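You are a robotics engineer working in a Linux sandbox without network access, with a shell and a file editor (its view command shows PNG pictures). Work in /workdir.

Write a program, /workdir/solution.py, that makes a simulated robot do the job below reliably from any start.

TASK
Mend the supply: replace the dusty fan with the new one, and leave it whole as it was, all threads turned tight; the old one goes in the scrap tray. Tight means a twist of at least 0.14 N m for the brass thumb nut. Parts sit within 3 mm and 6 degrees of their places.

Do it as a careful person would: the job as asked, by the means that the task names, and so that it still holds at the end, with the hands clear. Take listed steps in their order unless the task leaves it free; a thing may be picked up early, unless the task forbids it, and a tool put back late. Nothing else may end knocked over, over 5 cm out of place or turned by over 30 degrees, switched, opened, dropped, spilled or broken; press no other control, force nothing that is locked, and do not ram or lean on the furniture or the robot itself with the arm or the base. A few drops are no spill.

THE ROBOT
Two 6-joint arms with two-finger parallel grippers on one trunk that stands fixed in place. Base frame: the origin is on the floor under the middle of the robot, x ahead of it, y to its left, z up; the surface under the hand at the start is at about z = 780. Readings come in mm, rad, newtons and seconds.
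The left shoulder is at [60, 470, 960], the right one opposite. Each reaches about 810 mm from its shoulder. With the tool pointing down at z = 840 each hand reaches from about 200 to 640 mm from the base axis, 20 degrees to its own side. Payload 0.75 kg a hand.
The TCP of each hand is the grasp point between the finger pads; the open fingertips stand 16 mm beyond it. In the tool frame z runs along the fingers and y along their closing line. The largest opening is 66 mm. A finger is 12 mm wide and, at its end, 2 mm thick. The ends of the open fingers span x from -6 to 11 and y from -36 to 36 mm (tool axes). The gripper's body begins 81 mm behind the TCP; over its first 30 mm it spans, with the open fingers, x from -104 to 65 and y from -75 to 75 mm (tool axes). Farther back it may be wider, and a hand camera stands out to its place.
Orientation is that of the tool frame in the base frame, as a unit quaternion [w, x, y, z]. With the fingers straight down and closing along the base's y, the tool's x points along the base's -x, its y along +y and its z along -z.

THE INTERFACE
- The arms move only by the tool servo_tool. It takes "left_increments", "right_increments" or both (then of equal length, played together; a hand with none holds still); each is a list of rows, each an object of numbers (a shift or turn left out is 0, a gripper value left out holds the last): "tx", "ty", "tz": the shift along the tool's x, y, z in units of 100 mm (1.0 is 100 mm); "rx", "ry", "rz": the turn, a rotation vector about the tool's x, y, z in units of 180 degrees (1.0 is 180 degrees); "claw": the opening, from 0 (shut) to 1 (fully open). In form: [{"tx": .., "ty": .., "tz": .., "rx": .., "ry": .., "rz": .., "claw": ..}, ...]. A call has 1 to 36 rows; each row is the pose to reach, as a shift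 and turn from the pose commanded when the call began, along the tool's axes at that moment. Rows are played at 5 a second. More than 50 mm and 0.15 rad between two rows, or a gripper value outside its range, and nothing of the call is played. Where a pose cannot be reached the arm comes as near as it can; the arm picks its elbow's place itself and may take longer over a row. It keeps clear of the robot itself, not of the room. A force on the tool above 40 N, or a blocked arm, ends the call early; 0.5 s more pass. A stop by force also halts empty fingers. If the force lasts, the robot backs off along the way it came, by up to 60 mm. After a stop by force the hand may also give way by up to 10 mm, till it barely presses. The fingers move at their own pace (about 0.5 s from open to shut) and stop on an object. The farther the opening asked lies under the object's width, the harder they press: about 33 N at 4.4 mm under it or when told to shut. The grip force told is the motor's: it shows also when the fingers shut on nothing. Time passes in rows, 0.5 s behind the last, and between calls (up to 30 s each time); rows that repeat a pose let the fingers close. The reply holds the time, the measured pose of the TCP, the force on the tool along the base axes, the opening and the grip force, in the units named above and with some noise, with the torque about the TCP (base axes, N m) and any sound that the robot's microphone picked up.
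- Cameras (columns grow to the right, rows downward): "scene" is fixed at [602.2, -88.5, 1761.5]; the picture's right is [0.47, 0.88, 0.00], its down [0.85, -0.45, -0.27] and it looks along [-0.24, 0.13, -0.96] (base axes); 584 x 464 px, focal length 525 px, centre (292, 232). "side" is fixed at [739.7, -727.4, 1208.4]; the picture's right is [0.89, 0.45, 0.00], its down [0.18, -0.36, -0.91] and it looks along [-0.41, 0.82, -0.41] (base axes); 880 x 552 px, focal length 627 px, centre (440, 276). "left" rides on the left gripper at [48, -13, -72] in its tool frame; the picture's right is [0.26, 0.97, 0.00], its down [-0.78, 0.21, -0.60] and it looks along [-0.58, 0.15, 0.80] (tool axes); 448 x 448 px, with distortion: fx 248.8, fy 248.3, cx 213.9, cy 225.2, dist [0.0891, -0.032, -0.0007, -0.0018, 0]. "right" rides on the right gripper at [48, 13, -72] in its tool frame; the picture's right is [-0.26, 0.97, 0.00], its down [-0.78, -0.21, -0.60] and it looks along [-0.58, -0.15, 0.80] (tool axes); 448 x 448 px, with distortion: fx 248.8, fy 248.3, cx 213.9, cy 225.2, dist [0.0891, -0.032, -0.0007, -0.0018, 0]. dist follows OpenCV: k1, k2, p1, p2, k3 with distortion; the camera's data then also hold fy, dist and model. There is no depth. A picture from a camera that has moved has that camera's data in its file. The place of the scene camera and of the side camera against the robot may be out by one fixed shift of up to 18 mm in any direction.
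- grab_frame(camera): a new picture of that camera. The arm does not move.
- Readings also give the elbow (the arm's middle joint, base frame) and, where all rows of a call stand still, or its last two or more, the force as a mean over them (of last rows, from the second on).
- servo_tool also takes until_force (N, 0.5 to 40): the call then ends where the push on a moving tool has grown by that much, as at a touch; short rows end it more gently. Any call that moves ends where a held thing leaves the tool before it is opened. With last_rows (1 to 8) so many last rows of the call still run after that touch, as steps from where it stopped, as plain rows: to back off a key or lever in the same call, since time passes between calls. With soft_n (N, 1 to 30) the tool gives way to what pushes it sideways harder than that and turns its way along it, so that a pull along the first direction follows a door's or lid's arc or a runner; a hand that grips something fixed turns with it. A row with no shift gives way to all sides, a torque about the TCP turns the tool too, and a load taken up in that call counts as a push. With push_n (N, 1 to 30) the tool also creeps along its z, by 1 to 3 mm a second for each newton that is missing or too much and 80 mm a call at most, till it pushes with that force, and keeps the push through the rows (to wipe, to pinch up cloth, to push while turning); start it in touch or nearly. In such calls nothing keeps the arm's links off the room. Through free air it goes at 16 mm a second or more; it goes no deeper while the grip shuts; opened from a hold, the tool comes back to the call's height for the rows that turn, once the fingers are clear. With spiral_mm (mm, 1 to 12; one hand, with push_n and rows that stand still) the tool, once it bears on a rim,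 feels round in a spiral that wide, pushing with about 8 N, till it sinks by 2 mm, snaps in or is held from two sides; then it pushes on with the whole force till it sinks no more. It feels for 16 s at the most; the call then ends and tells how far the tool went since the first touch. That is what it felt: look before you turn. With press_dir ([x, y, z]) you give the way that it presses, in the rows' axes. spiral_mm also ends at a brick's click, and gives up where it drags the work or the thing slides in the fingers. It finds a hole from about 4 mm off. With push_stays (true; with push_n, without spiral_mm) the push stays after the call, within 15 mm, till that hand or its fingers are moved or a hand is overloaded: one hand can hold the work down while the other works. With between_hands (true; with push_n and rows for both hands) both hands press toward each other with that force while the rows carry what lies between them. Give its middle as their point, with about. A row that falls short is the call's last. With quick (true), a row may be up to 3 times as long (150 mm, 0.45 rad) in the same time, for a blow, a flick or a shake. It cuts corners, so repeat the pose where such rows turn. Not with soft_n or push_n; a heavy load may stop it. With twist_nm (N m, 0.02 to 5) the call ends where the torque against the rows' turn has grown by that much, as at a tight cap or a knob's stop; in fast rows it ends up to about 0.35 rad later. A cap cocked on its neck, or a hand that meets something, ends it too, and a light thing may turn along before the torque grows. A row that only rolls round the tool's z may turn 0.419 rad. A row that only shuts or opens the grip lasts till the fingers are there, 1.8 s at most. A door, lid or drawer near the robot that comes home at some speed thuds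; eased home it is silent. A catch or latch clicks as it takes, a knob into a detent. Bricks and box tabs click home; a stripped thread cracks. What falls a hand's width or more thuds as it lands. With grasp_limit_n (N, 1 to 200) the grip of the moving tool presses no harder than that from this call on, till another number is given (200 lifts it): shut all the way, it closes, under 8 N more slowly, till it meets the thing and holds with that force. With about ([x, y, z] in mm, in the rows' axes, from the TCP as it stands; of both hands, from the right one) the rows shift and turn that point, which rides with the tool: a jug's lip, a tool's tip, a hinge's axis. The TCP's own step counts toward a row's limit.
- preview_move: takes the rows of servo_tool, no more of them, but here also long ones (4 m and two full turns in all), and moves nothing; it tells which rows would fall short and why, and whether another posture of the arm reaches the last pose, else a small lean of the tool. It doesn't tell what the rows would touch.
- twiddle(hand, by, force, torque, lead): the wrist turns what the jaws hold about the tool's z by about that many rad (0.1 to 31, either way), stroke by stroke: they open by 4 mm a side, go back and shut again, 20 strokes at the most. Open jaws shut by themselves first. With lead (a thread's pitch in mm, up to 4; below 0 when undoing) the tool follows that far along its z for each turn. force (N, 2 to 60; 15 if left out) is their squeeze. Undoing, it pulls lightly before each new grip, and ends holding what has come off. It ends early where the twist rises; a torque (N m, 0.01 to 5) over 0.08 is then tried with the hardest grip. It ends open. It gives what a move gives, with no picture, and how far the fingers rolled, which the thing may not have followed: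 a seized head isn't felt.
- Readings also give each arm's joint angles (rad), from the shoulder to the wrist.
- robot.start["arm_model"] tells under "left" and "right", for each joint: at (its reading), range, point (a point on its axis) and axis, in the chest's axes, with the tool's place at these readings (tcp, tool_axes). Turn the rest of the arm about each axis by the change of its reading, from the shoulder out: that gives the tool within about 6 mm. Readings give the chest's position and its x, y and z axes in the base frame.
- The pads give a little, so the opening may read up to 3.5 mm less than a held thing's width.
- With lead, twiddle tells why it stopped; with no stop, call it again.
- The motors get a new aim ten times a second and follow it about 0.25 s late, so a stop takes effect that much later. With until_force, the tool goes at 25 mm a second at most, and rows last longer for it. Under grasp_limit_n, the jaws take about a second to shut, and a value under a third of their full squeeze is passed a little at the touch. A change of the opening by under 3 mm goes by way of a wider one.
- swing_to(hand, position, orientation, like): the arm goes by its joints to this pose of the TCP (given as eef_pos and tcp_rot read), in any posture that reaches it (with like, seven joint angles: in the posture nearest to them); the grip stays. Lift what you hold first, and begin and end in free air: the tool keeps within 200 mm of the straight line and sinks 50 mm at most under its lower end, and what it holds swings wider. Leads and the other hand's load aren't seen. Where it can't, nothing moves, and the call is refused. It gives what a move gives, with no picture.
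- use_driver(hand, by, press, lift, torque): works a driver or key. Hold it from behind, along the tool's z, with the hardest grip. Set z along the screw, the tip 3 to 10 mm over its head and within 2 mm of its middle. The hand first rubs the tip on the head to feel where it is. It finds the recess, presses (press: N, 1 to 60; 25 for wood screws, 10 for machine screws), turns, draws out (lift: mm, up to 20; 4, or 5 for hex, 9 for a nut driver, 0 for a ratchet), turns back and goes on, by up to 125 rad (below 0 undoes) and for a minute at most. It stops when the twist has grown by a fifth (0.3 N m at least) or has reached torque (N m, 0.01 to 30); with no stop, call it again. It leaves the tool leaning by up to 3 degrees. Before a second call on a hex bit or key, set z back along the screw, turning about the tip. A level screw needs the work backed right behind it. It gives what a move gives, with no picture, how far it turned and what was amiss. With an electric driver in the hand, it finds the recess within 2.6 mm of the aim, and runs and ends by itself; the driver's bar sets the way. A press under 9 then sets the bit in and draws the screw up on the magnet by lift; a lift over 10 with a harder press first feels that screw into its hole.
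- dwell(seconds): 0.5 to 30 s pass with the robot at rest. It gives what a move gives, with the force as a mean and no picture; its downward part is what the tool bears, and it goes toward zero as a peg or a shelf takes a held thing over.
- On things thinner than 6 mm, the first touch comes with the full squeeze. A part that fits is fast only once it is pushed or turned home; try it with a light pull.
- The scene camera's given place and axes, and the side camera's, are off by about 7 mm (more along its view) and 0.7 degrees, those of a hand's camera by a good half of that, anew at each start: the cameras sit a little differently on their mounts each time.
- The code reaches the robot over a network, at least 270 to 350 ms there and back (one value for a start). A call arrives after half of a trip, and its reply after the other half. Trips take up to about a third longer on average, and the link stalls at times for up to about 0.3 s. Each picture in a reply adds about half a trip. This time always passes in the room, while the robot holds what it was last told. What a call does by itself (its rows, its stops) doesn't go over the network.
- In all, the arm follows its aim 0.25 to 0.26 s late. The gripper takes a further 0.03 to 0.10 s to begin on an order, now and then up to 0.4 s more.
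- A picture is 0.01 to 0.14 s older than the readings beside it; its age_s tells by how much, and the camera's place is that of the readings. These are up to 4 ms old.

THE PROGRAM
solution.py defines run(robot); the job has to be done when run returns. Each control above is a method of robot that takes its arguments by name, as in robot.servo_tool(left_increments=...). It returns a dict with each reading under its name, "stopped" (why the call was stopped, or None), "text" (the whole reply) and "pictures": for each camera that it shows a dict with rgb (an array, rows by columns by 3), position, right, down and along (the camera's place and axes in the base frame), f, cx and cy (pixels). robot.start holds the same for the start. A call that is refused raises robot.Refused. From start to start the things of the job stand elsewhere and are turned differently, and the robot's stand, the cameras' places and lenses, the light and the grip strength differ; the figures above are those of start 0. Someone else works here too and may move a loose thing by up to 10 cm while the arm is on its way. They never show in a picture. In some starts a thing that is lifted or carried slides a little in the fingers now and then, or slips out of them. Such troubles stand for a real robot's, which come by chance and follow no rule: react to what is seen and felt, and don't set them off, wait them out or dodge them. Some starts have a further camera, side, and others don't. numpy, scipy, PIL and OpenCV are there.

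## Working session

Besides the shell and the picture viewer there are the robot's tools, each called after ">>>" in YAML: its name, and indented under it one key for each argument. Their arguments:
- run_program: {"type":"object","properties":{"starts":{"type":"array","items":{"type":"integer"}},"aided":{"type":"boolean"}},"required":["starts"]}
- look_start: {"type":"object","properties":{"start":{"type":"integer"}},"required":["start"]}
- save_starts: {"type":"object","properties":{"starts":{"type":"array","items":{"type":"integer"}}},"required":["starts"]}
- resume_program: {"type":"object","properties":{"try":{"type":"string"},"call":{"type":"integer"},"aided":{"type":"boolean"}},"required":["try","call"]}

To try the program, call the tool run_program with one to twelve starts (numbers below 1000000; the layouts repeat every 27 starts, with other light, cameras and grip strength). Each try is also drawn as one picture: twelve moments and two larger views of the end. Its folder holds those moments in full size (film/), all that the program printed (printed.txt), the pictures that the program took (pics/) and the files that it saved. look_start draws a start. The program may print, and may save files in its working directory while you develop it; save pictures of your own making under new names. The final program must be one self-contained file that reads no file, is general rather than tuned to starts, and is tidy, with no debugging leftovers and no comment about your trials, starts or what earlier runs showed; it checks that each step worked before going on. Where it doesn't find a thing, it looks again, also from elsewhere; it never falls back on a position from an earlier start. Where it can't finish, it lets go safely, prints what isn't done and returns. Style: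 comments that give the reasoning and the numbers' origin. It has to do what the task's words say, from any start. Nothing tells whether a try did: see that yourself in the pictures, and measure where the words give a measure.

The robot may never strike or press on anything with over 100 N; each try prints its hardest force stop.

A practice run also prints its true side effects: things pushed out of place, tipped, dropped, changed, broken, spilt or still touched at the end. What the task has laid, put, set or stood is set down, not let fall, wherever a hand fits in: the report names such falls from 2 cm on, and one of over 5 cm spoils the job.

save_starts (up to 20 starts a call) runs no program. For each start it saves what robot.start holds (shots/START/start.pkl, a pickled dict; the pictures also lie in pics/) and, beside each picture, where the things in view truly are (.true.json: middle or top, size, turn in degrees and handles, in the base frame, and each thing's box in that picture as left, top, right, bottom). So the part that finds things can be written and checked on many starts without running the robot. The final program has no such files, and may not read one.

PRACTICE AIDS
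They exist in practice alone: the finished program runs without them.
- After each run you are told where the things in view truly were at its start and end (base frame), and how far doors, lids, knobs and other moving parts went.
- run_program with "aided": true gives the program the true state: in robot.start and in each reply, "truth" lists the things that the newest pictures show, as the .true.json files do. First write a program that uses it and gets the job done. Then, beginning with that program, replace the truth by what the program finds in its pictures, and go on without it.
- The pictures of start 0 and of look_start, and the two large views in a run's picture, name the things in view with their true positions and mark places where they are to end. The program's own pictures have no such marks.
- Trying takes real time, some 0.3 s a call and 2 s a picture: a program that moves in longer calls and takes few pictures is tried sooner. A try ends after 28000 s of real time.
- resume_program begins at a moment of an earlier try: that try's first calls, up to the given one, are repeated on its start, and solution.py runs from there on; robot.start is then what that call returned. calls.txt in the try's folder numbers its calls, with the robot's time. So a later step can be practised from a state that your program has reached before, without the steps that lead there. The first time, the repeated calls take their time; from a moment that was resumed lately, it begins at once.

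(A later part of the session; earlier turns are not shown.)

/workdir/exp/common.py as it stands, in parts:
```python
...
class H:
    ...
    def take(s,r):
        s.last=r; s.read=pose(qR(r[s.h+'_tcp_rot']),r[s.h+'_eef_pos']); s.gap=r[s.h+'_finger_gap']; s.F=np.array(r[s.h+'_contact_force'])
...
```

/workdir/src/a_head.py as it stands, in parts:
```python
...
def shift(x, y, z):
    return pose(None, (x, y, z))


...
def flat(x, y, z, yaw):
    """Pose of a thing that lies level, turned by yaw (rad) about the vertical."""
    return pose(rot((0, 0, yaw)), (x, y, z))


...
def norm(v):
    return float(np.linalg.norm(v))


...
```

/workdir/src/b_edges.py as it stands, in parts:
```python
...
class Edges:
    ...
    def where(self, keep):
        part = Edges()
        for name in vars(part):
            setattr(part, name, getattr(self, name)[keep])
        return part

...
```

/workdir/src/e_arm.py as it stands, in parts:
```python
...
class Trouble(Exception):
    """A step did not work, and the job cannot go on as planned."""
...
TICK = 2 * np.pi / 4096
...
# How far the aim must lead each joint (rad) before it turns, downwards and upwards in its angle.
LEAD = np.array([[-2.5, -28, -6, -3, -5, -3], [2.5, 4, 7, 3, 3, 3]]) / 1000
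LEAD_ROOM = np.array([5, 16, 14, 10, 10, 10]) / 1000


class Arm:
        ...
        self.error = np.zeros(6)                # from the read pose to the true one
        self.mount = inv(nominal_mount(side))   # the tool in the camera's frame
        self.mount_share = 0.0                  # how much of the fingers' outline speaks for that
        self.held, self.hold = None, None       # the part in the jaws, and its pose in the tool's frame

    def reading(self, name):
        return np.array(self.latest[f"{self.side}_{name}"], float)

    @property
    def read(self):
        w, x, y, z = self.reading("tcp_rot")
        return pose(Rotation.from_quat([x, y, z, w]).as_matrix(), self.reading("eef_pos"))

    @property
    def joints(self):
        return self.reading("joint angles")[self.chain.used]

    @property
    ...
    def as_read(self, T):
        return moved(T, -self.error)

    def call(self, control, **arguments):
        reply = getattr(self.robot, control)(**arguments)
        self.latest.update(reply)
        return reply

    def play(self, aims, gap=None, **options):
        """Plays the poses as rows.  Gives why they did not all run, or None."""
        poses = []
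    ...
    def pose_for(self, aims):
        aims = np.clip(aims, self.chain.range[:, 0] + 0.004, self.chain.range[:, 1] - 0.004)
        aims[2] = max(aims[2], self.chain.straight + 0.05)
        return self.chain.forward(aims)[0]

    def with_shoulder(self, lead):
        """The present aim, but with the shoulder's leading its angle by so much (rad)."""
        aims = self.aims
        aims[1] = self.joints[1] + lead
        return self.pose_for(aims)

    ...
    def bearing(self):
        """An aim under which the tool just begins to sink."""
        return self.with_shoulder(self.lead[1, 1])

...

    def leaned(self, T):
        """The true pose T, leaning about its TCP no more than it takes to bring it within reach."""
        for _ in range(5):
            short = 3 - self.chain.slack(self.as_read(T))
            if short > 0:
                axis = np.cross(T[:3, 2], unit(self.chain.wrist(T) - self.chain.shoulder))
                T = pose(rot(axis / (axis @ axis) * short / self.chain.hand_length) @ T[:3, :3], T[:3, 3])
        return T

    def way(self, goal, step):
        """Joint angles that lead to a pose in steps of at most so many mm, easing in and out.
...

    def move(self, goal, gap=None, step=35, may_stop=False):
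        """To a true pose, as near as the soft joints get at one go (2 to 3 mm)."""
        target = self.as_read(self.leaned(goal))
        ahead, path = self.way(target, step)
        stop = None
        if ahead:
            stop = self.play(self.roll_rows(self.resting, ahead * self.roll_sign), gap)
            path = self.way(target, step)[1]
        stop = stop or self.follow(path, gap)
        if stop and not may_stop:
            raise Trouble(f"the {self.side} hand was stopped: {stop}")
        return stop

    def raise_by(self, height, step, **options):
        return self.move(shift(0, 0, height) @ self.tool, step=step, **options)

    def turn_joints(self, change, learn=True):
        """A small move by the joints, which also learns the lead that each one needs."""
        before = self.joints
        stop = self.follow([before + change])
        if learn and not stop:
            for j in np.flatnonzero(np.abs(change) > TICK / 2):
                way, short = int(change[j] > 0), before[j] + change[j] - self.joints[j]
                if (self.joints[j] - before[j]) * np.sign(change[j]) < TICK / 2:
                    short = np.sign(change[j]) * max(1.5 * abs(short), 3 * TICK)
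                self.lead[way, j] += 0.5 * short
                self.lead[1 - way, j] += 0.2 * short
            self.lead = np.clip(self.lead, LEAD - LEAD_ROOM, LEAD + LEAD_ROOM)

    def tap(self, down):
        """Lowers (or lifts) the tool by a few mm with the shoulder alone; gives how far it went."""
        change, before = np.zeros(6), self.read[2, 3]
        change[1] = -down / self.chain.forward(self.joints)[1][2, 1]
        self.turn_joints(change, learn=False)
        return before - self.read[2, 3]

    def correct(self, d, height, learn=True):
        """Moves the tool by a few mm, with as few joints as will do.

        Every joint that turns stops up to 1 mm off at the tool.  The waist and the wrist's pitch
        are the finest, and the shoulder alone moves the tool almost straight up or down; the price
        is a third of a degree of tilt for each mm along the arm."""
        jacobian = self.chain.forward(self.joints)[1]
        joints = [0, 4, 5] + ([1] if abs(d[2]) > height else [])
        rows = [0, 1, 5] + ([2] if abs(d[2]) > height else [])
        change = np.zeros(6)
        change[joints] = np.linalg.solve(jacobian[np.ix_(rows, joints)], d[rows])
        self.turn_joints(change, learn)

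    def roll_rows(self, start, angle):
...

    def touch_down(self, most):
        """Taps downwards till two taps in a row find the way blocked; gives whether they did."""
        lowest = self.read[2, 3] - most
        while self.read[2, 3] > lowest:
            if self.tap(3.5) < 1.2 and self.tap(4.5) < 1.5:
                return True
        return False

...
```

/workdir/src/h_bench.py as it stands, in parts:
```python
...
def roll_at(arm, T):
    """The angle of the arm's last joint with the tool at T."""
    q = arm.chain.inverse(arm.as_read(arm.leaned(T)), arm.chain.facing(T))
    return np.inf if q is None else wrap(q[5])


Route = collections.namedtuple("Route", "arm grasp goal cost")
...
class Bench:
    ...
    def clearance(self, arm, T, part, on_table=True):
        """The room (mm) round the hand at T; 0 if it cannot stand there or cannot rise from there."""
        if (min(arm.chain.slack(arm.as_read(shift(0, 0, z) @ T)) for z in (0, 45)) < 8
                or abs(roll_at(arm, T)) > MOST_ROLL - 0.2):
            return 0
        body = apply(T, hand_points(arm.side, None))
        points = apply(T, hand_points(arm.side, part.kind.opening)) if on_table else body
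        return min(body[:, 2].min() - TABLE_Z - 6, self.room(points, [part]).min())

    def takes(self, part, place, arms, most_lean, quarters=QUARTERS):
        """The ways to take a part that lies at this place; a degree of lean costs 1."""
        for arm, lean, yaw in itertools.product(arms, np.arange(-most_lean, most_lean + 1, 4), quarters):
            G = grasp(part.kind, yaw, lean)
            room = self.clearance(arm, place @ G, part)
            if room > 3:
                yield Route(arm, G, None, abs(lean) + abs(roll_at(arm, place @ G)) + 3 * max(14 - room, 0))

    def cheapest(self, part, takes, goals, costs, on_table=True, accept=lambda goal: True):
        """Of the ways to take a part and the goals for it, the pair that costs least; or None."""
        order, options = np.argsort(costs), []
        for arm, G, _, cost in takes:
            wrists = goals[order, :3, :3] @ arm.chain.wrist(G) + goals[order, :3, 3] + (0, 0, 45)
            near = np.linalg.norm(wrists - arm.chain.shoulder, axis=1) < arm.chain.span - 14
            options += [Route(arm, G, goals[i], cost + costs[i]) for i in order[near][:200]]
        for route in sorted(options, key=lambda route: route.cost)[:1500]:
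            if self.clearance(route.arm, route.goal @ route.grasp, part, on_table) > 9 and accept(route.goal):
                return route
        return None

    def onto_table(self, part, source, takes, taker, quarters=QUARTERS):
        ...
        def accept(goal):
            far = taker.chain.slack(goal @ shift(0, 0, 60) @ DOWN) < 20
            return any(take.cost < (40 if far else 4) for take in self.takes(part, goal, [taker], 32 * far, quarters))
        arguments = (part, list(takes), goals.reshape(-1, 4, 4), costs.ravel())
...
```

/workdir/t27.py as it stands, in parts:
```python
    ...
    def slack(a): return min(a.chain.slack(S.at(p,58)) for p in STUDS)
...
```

```bash
cd /workdir && nproc && cat exp/e8.py | tail -40 && grep -h "" runs/010_start0/printed.txt | tail -75 | cut -c1-200 | grep -v '^$' | tail -32
```

```text
2
        if k==0:
            for r in [A]+[A@flat(0,0,0,-x) for x in (.05,.1,.15,.2,.3,.4,.5,.6)]:
                a.play([r]*3,gap=0); print('LOOSEN',off(a)[5],a.joints[5],a.reading('ft_torque'),extra(a.latest))
            rows=rows[1:]; A=rows[0]
        a.play([A,A]+rows+rows[-1:],gap=0 if k in(0,6) else 17)
        if k==6: break
        E=a.aim; rows=a.roll_rows(E,(q6-a.joints[5])*a.roll_sign)
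        a.play([E,E]+rows+rows[-1:],gap=32); lk()
    lk(held=held); H=nutrel('GRIP'); p,y0=rel(); zn=H[2,3]
    U=a.tool.copy(); U[2,3]+=9; a.move(U,step=3); lk(held=held); nutrel('lifted')
    ex=flat(0,0,0,np.radians(y0))[:2,:2]
    for o in ((0,0),(1.5,0),(0,1.5),(-1.5,0),(2.5,0),(0,-2.5),(0,0)):
        xy=c[:2]+ex@o
        servo(xy[0],xy[1],37.5+zn,y0,side=0.6,h=1.5,held=held); nutrel(f'HOVER {o}')
        a.tap(-(rel()[0][2]-zn-31),learn=False) if False else a.tap(rel()[0][2]-zn-31,learn=False); lk(held=held); nutrel('   tap1')
        if rel()[0][2]-zn>32:
            a.tap(3,learn=False); lk(held=held); nutrel('   tap2')
        if rel()[0][2]-zn>32:
            aims=a.led(np.zeros(6)); aims[1]=a.joints[1]+a.lead[1,1]+0.004; A=a.chain.forward(aims)[0]
            a.play([A]+[A@flat(0,0,0,x) for x in (.3,.6,.9,1.2,.9,.6,.3,0)]+[a.resting]); lk(held=held); nutrel('   rolled')
        if o!=(0,0) or k==6:
            a.tap(-(38-(rel()[0][2]-zn))); lk(held=held); nutrel('   up')
        k=0
    # screw down
    for k in range(9):
        aims=a.led(np.zeros(6)); aims[1]=a.joints[1]+a.lead[1,1]; A=a.chain.forward(aims)[0]
        q0=a.joints[5]; rows=a.roll_rows(A,(q6-q0)*a.roll_sign)
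        ok=a.play([A,A]+rows+rows[-1:],gap=17,twist_nm=0.1); print('SCREW',k,ok,round(a.joints[5]-q0,2),a.reading('ft_torque'),a.latest['stopped'],extra(a.latest))
        lk(held=held); nutrel('   turned')
        E=a.resting; rows=a.roll_rows(E,(-q6-a.joints[5])*a.roll_sign)
        a.play([E,E]+rows+rows[-1:],gap=32); lk(); print(tr('nut','supply'))
        servo(c[0],c[1],max(46.5,50-0.6*k),rel()[1],side=1.3,h=2)
        if not ok and k>3: break
    aims=a.led(np.zeros(6)); aims[1]=a.joints[1]+a.lead[1,1]; A=a.chain.forward(aims)[0]
    a.play([A]*4,gap=0)
    for x in np.arange(1,26)*0.04:
        a.play([A@flat(0,0,0,x)]*3); m=a.reading('ft_torque'); t=''
        if round(x/0.04)%3==0: robot.grab_frame(camera=a.side); t=tr('nut','supply')
        print('TIGHT',round(x,2),off(a)[5],a.joints[5],m,a.gap,extra(a.latest),t)
    a.play([a.aim]*3,gap=32); robot.grab_frame(camera=a.side); print(tr('nut','supply'))
  look 245 1.7 [ 0.03 -0.21 -0.09] err [-3.86  0.8  -1.76]
     d 3 [ 0.25 -1.17 -5.04 -0.65 -0.24  0.14] [ 1.  2. -3.  6.  0.  4.]
  look 247 1.69 [ 0.37 -0.03  0.09] err [-3.67  0.67 -1.96]
     d 4 [ 0.17 -0.71 -4.23 -0.52 -0.04  0.12] [-3.  4. -6.  4.  6. -2.]
  look 249 1.68 [-0.23  0.44 -0.11] err [-4.12  1.03 -2.01]
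     d 5 [-0.01 -0.66 -2.58 -0.85 -0.09  0.11] [-4.  5. -4.  4.  4. -4.]
TIGHT 0.04 7.0 -2.765 [ 0.05 -0.13  0.01] 0.0 [] 
TIGHT 0.08 5.0 -2.723 [ 0.21 -0.17  0.02] 0.0 [] 
TIGHT 0.12 13.0 -2.691 [-0.27  0.07  0.06] 0.0 [] [('upply', [350.0, -51.0, 822.0], -127.0, 0), ('b nut', [331.0, -43.0, 864.0], -93.0, 0), ('b nut', [339.0, -99.0, 864.0], -127.0, 0)]
TIGHT 0.16 6.0 -2.644 [ 0.22 -0.18  0.  ] 0.0 [] 
TIGHT 0.2 11.0 -2.609 [-0.27  0.04  0.05] 0.0 [] 
TIGHT 0.24 9.0 -2.567 [-0.16 -0.03  0.03] 0.0 [] [('upply', [350.0, -51.0, 822.0], -127.0, 0), ('b nut', [331.0, -43.0, 864.0], -93.0, 0), ('b nut', [339.0, -99.0, 864.0], -127.0, 0)]
TIGHT 0.28 7.0 -2.525 [-0.03 -0.11  0.05] 0.0 [] 
TIGHT 0.32 11.0 -2.489 [-0.12 -0.02  0.04] 0.0 [] 
TIGHT 0.36 10.0 -2.447 [-0.16  0.01  0.09] 0.0 [] [('upply', [350.0, -51.0, 822.0], -127.0, 0), ('b nut', [331.0, -43.0, 864.0], -93.0, 0), ('b nut', [339.0, -99.0, 864.0], -127.0, 0)]
TIGHT 0.4 10.0 -2.407 [ 0.15 -0.23  0.05] 0.0 [] 
TIGHT 0.44 10.0 -2.367 [ 0.17 -0.21  0.  ] 0.0 [] 
TIGHT 0.48 6.0 -2.323 [ 0.2  -0.21  0.04] 0.0 [] [('upply', [350.0, -51.0, 822.0], -127.0, 0), ('b nut', [331.0, -43.0, 864.0], -93.0, 0), ('b nut', [339.0, -99.0, 864.0], -127.0, 0)]
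TIGHT 0.52 9.0 -2.286 [ 0.12 -0.21  0.01] 0.0 [] 
TIGHT 0.56 11.0 -2.248 [-0.09 -0.08  0.05] 0.0 [] 
TIGHT 0.6 13.0 -2.21 [-0.11 -0.06  0.05] 0.0 [] [('upply', [350.0, -51.0, 822.0], -127.0, 0), ('b nut', [331.0, -43.0, 864.0], -93.0, 0), ('b nut', [339.0, -99.0, 864.0], -127.0, 0)]
TIGHT 0.64 12.0 -2.169 [ 0.07 -0.21  0.07] 0.0 [] 
TIGHT 0.68 9.0 -2.126 [-0.01 -0.06  0.07] 0.0 [] 
TIGHT 0.72 14.0 -2.091 [-0.11 -0.04  0.07] 0.0 [] [('upply', [350.0, -51.0, 822.0], -127.0, 0), ('b nut', [331.0, -43.0, 864.0], -93.0, 0), ('b nut', [339.0, -99.0, 864.0], -127.0, 0)]
TIGHT 0.76 10.0 -2.047 [ 0.04 -0.16  0.06] 0.0 [] 
TIGHT 0.8 14.0 -2.011 [ 0.   -0.08  0.05] 0.0 [] 
TIGHT 0.84 12.0 -1.969 [-0.11 -0.04  0.03] 0.0 [] [('upply', [350.0, -51.0, 822.0], -127.0, 0), ('b nut', [331.0, -43.0, 864.0], -93.0, 0), ('b nut', [339.0, -99.0, 864.0], -127.0, 0)]
TIGHT 0.88 6.0 -1.923 [ 0.  -0.1  0. ] 0.0 [] 
TIGHT 0.92 13.0 -1.89 [ 0.1  -0.15  0.06] 0.0 [] 
TIGHT 0.96 11.0 -1.848 [ 0.08 -0.12  0.04] 0.0 [] [('upply', [350.0, -51.0, 822.0], -127.0, 0), ('b nut', [331.0, -43.0, 864.0], -93.0, 0), ('b nut', [339.0, -99.0, 864.0], -127.0, 0)]
TIGHT 1.0 11.0 -1.808 [ 0.19 -0.14  0.02] 0.0 [] 
[('upply', [350.0, -51.0, 822.0], -127.0, 0), ('b nut', [331.0, -43.0, 864.0], -93.0, 0), ('b nut', [339.0, -99.0, 864.0], -127.0, 0)]
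```

```bash
cd /workdir
python - <<'EOF'
import re
p='src/e_arm.py'; s=open(p).read()
s=s.replace('''LEAD = np.array([[-2.5, -28, -6, -3, -5, -3], [2.5, 4, 7, 3, 3, 3]]) / 1000
LEAD_ROOM = np.array([5, 16, 14, 10, 10, 10]) / 1000
''','''LEAD = np.array([[-2.5, -37, -8, -3, -5, -3], [2.5, -7, 1, 3, 2, 3]]) / 1000
LEAD_ROOM = np.array([6, 28, 0, 16, 12, 10]) / 1000
LEAST_SLACK = 12.0
''')
s=s.replace('''        reply = getattr(self.robot, control)(**arguments)
        self.latest.update(reply)
''','''        try:
            reply = getattr(self.robot, control)(**arguments)
        except self.robot.Refused as refusal:
            raise Trouble(f"{control} was refused: {refusal}") from None
        self.latest.update(reply)
''')
a=s.index('    @property\n    def bearing'); b=s.index('    def leaned')
s=s[:a]+'''    def bearing(self, extra=0.0):
        """An aim under which the tool just begins to sink; each extra mrad presses with some 1.5 N."""
        return self.with_shoulder(self.lead[1, 1] + extra)

    def follow(self, path, gap=None, free=True):
        """Runs through joint angles, each aim leading its joint in the way that it has to turn.

        The shoulder goes on creeping while its aim leads, so its lead is taken back at the end.
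        A move through free air shows how good the leads were."""
        start = q = self.joints
        leads, ways, rows = self.aims - q, np.zeros(6), []
        moving = np.ptp([q] + path, axis=0) > TICK / 2
        for angles in path:
            ways = np.where(moving & (np.abs(angles - q) > 1e-5), np.sign(angles - q), ways)
            leads = np.select([ways < 0, ways > 0], self.lead, leads)
            q = angles
            rows.append(self.pose_for(q + leads))
        leads[1] = self.lead[:, 1].mean()
        stop = self.play(rows + rows[-1:] * 2 + [self.pose_for(q + leads)], gap)
        if free and not stop:
            self.learn(ways, q - self.joints, stuck=np.abs(self.joints - start) < TICK / 2)
        return stop

    def learn(self, ways, short, stuck):
        """Changes the leads of the joints that turned these ways and ended short by so much."""
        # The elbow's miss moves the tool as half of it at the shoulder and half at the wrist would.
        short[[1, 4]] += short[2] / 2
        short = np.where(stuck, ways * np.maximum(1.5 * np.abs(short), 3 * TICK), short)
        short = np.clip(short, -0.02, 0.02) * np.abs(ways)
        self.lead += short * np.where([ways < 0, ways > 0], 0.55, [0.2, 0.45, 0, 0.3, 0.2, 0.2])
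        self.lead = np.clip(self.lead, LEAD - LEAD_ROOM, LEAD + LEAD_ROOM)

'''+s[b:]
s=s.replace("short = 3 - self.chain.slack(self.as_read(T))","short = LEAST_SLACK - self.chain.slack(self.as_read(T))")
s=s.replace("def move(self, goal, gap=None, step=35, may_stop=False):","def move(self, goal, gap=None, step=35, free=True):")
s=s.replace('''        stop = stop or self.follow(path, gap)
        if stop and not may_stop:
            raise Trouble(f"the {self.side} hand was stopped: {stop}")
        return stop

    def raise_by(self, height, step, **options):
        return self.move(shift(0, 0, height) @ self.tool, step=step, **options)
''','''        stop = stop or self.follow(path, gap, free)
        if stop and free:
            raise Trouble(f"the {self.side} hand was stopped: {stop}")

    def raise_by(self, height, step, free=True):
        self.move(shift(0, 0, height) @ self.tool, step=step, free=free)
''')
a=s.index('    def turn_joints'); b=s.index('    def tap')
s=s[:a]+s[b:]
s=s.replace("        self.turn_joints(change, learn=False)\n","        self.follow([self.joints + change], free=False)\n")
s=s.replace("def correct(self, d, height, learn=True):","def correct(self, d, height):")
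s=s.replace("        self.turn_joints(change, learn)\n","        self.follow([self.joints + change])\n")
s=s.replace('''    def touch_down(self, most):''','''    def twist(self, angle, step, torque):
        """Rolls by an angle in steps, or till the twist has grown by the torque; gives whether it has."""
        start = self.bearing()
        self.play([start] * 3, 0)
        rows = [start @ flat(0, 0, 0, turn) for turn in np.linspace(0, angle, int(angle / step) + 2)]
        return self.play(rows[1:], twist_nm=torque) is not None

    def touch_down(self, most):''')
open(p,'w').write(s)

p='src/h_bench.py'; s=open(p).read()
s=s.replace("for z in (0, 45)) < 8\n","for z in (0, 30)) < LEAST_SLACK + 6\n")
s=s.replace("+ (0, 0, 45)\n            near = np.linalg.norm(wrists - arm.chain.shoulder, axis=1) < arm.chain.span - 14","+ (0, 0, 30)\n            near = np.linalg.norm(wrists - arm.chain.shoulder, axis=1) < arm.chain.span - 2 * LEAST_SLACK")
s=s.replace('''                yield Route(arm, G, None, abs(lean) + abs(roll_at(arm, place @ G)) + 3 * max(14 - room, 0))
''','''                roll, slack = roll_at(arm, place @ G), arm.chain.slack(arm.as_read(place @ G))
                yield Route(arm, G, None, abs(lean) + (abs(roll) + abs(roll - arm.joints[5])) / 2
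                            + 3 * max(14 - room, 0) + 0.5 * max(32 - slack, 0))
''')
s=s.replace("return any(take.cost < (40 if far else 4) for take","return any(take.cost < (45 if far else 5) for take")
open(p,'w').write(s)
EOF
cat t27.py | head -70
```

```text
# offline: route planning on all layouts
from dev import *
import time,sys
ACROSS=QUARTERS[1::2]
ims=[]
for i in map(int,sys.argv[1:]) if sys.argv[1:] else range(27):
    s=start(i); t=truth(i); t0=time.time()
    P=lambda n,z: flat(*t[n][0][0][:2],z,np.radians(t[n][0][1]))
    if 'scrap tray' not in t or 'new fan' not in t: t=truth(i+27) if i<13 else t
    latest=dict(s); arms=[Arm(None,x,latest) for x in('left','right')]
    v=View(s['pictures']['scene'])
    b=Bench(P('power supply',830),P('scrap tray',780) if 'scrap tray' in t else tray_in_scene(v),P('new fan',780) if 'new fan' in t else new_fan_in_scene(v),bare_table(v)); S=b.supply
    free=(MAP_X<480)&(np.abs(MAP_Y)<300)&(MAP_X>MAP_X[b.bare>0].min()); b.bare=np.maximum(b.bare,free*np.minimum(MAP_X-MAP_X[b.bare>0].min(),MAP_Y+300))
    sc=supply_in_scene(v); b.offset[:2]=(S.place[:3,3]-sc[:3,3])[:2]
    def slack(a): return min(a.chain.slack(S.at(p,58)) for p in STUDS)
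    w=max(arms,key=slack); out=[f'{i} {w.side} {slack(w):.0f}']
    if slack(w)<4:
        d=unit((w.chain.shoulder-S.place[:3,3])*[1,1,0])*min(18-slack(w),30); S.place=shift(*d)@S.place
    def say(tag,r): 
        out.append(f"{tag}:{'NONE' if r is None else r.arm.side[0]+str(round(np.degrees(np.arcsin(np.hypot(*r.grasp[:2,2])))))+'>'+str(r.goal[:2,3].round().astype(int).tolist())}")
    def held(part): return [Route(w,grasp(part.kind,np.pi/2),None,0)]
    for k,(part,src) in enumerate([(b.nuts[0],S.place@shift(*STUDS[0][:2],31)),(b.nuts[1],S.place@shift(*STUDS[1][:2],31)),(b.guard,S.place@shift(25,0,20))]):
        S.nuts.discard(k)
        r=b.onto_table(part,src,held(part),w,QUARTERS if part.kind.round else ACROSS)
        say(part.kind.name[-3:],r)
        if r: part.place=r.goal
    S.parts=[]; src=S.place@shift(25,0,0); taker=max(arms,key=lambda a:a.chain.slack(b.tray.place@DOWN)); o=b.old_fan
    r=b.into_tray(held(o))
    if r: say('TRAY',r)
    else:
        r=b.onto_table(o,src,held(o),taker); say('old',r)
        for k in range(4):
            if not r: break
            o.place=r.goal
            r=b.into_tray(b.takes(o,o.place,arms,40))
            if r: say('TRAY',r); break
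            r=b.onto_table(o,o.place,b.takes(o,o.place,arms,36),taker); say('old',r)
    o.place=None; S.parts=[]; n=b.new_fan
    for k in range(5):
        r=b.onto_supply(n,b.takes(n,n.place,[w],8,ACROSS),SEAT)
        if r: say('SEAT',r); break
        r=b.onto_table(n,n.place,b.takes(n,n.place,arms,36),w,ACROSS); say('new',r); out.append('' if r else str(n.place[:2,3])+str(np.degrees(yaw_of(n.place))))
        if not r: break
        n.place=r.goal
    n.place=None; S.parts=[NEW_FAN]
    out.append(str([b.onto_supply(b.guard,b.takes(b.guard,b.guard.place,[w],8,ACROSS),SEAT) is not None]+[b.onto_supply(n,b.takes(n,n.place,[w],0),STUDS[0]) is not None for n in b.nuts]))
    print(' '.join(out),round(time.time()-t0,1))
    if sys.argv[1:]:
        n.place=P('new fan',780); S.parts=[]
        print('supply',S.place[:2,3],np.degrees(yaw_of(S.place)),'fan',n.place[:2,3],np.degrees(yaw_of(n.place)),'tray',b.tray.place[:2,3])
        for a in arms:
            for yaw in QUARTERS:
                row=[]
                for lean in range(-48,49,4):
                    T=n.place@grasp(NEW_FAN,yaw,lean); sl=[a.chain.slack(shift(0,0,z)@T) for z in (0,45)]
                    if min(sl)>0: row.append(f"{lean}:s{min(sl):.0f},r{b.room(apply(T,hand_points(a.side,66)),[n]).min():.0f},z{apply(T,hand_points(a.side,None))[:,2].min()-780:.0f},q{roll_at(a,T):.1f}")
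                print(a.side,round(np.degrees(yaw)),*row[:7])
        im=np.clip(b.bare*4,0,255).astype('u1'); cv2.imwrite(f'v/bare{i}.png',np.hstack([cv2.cvtColor(im,8),(255*table_map(v,0)[0][...,::-1]).astype('u1')]).transpose(1,0,2)[::-1,::-1])
```

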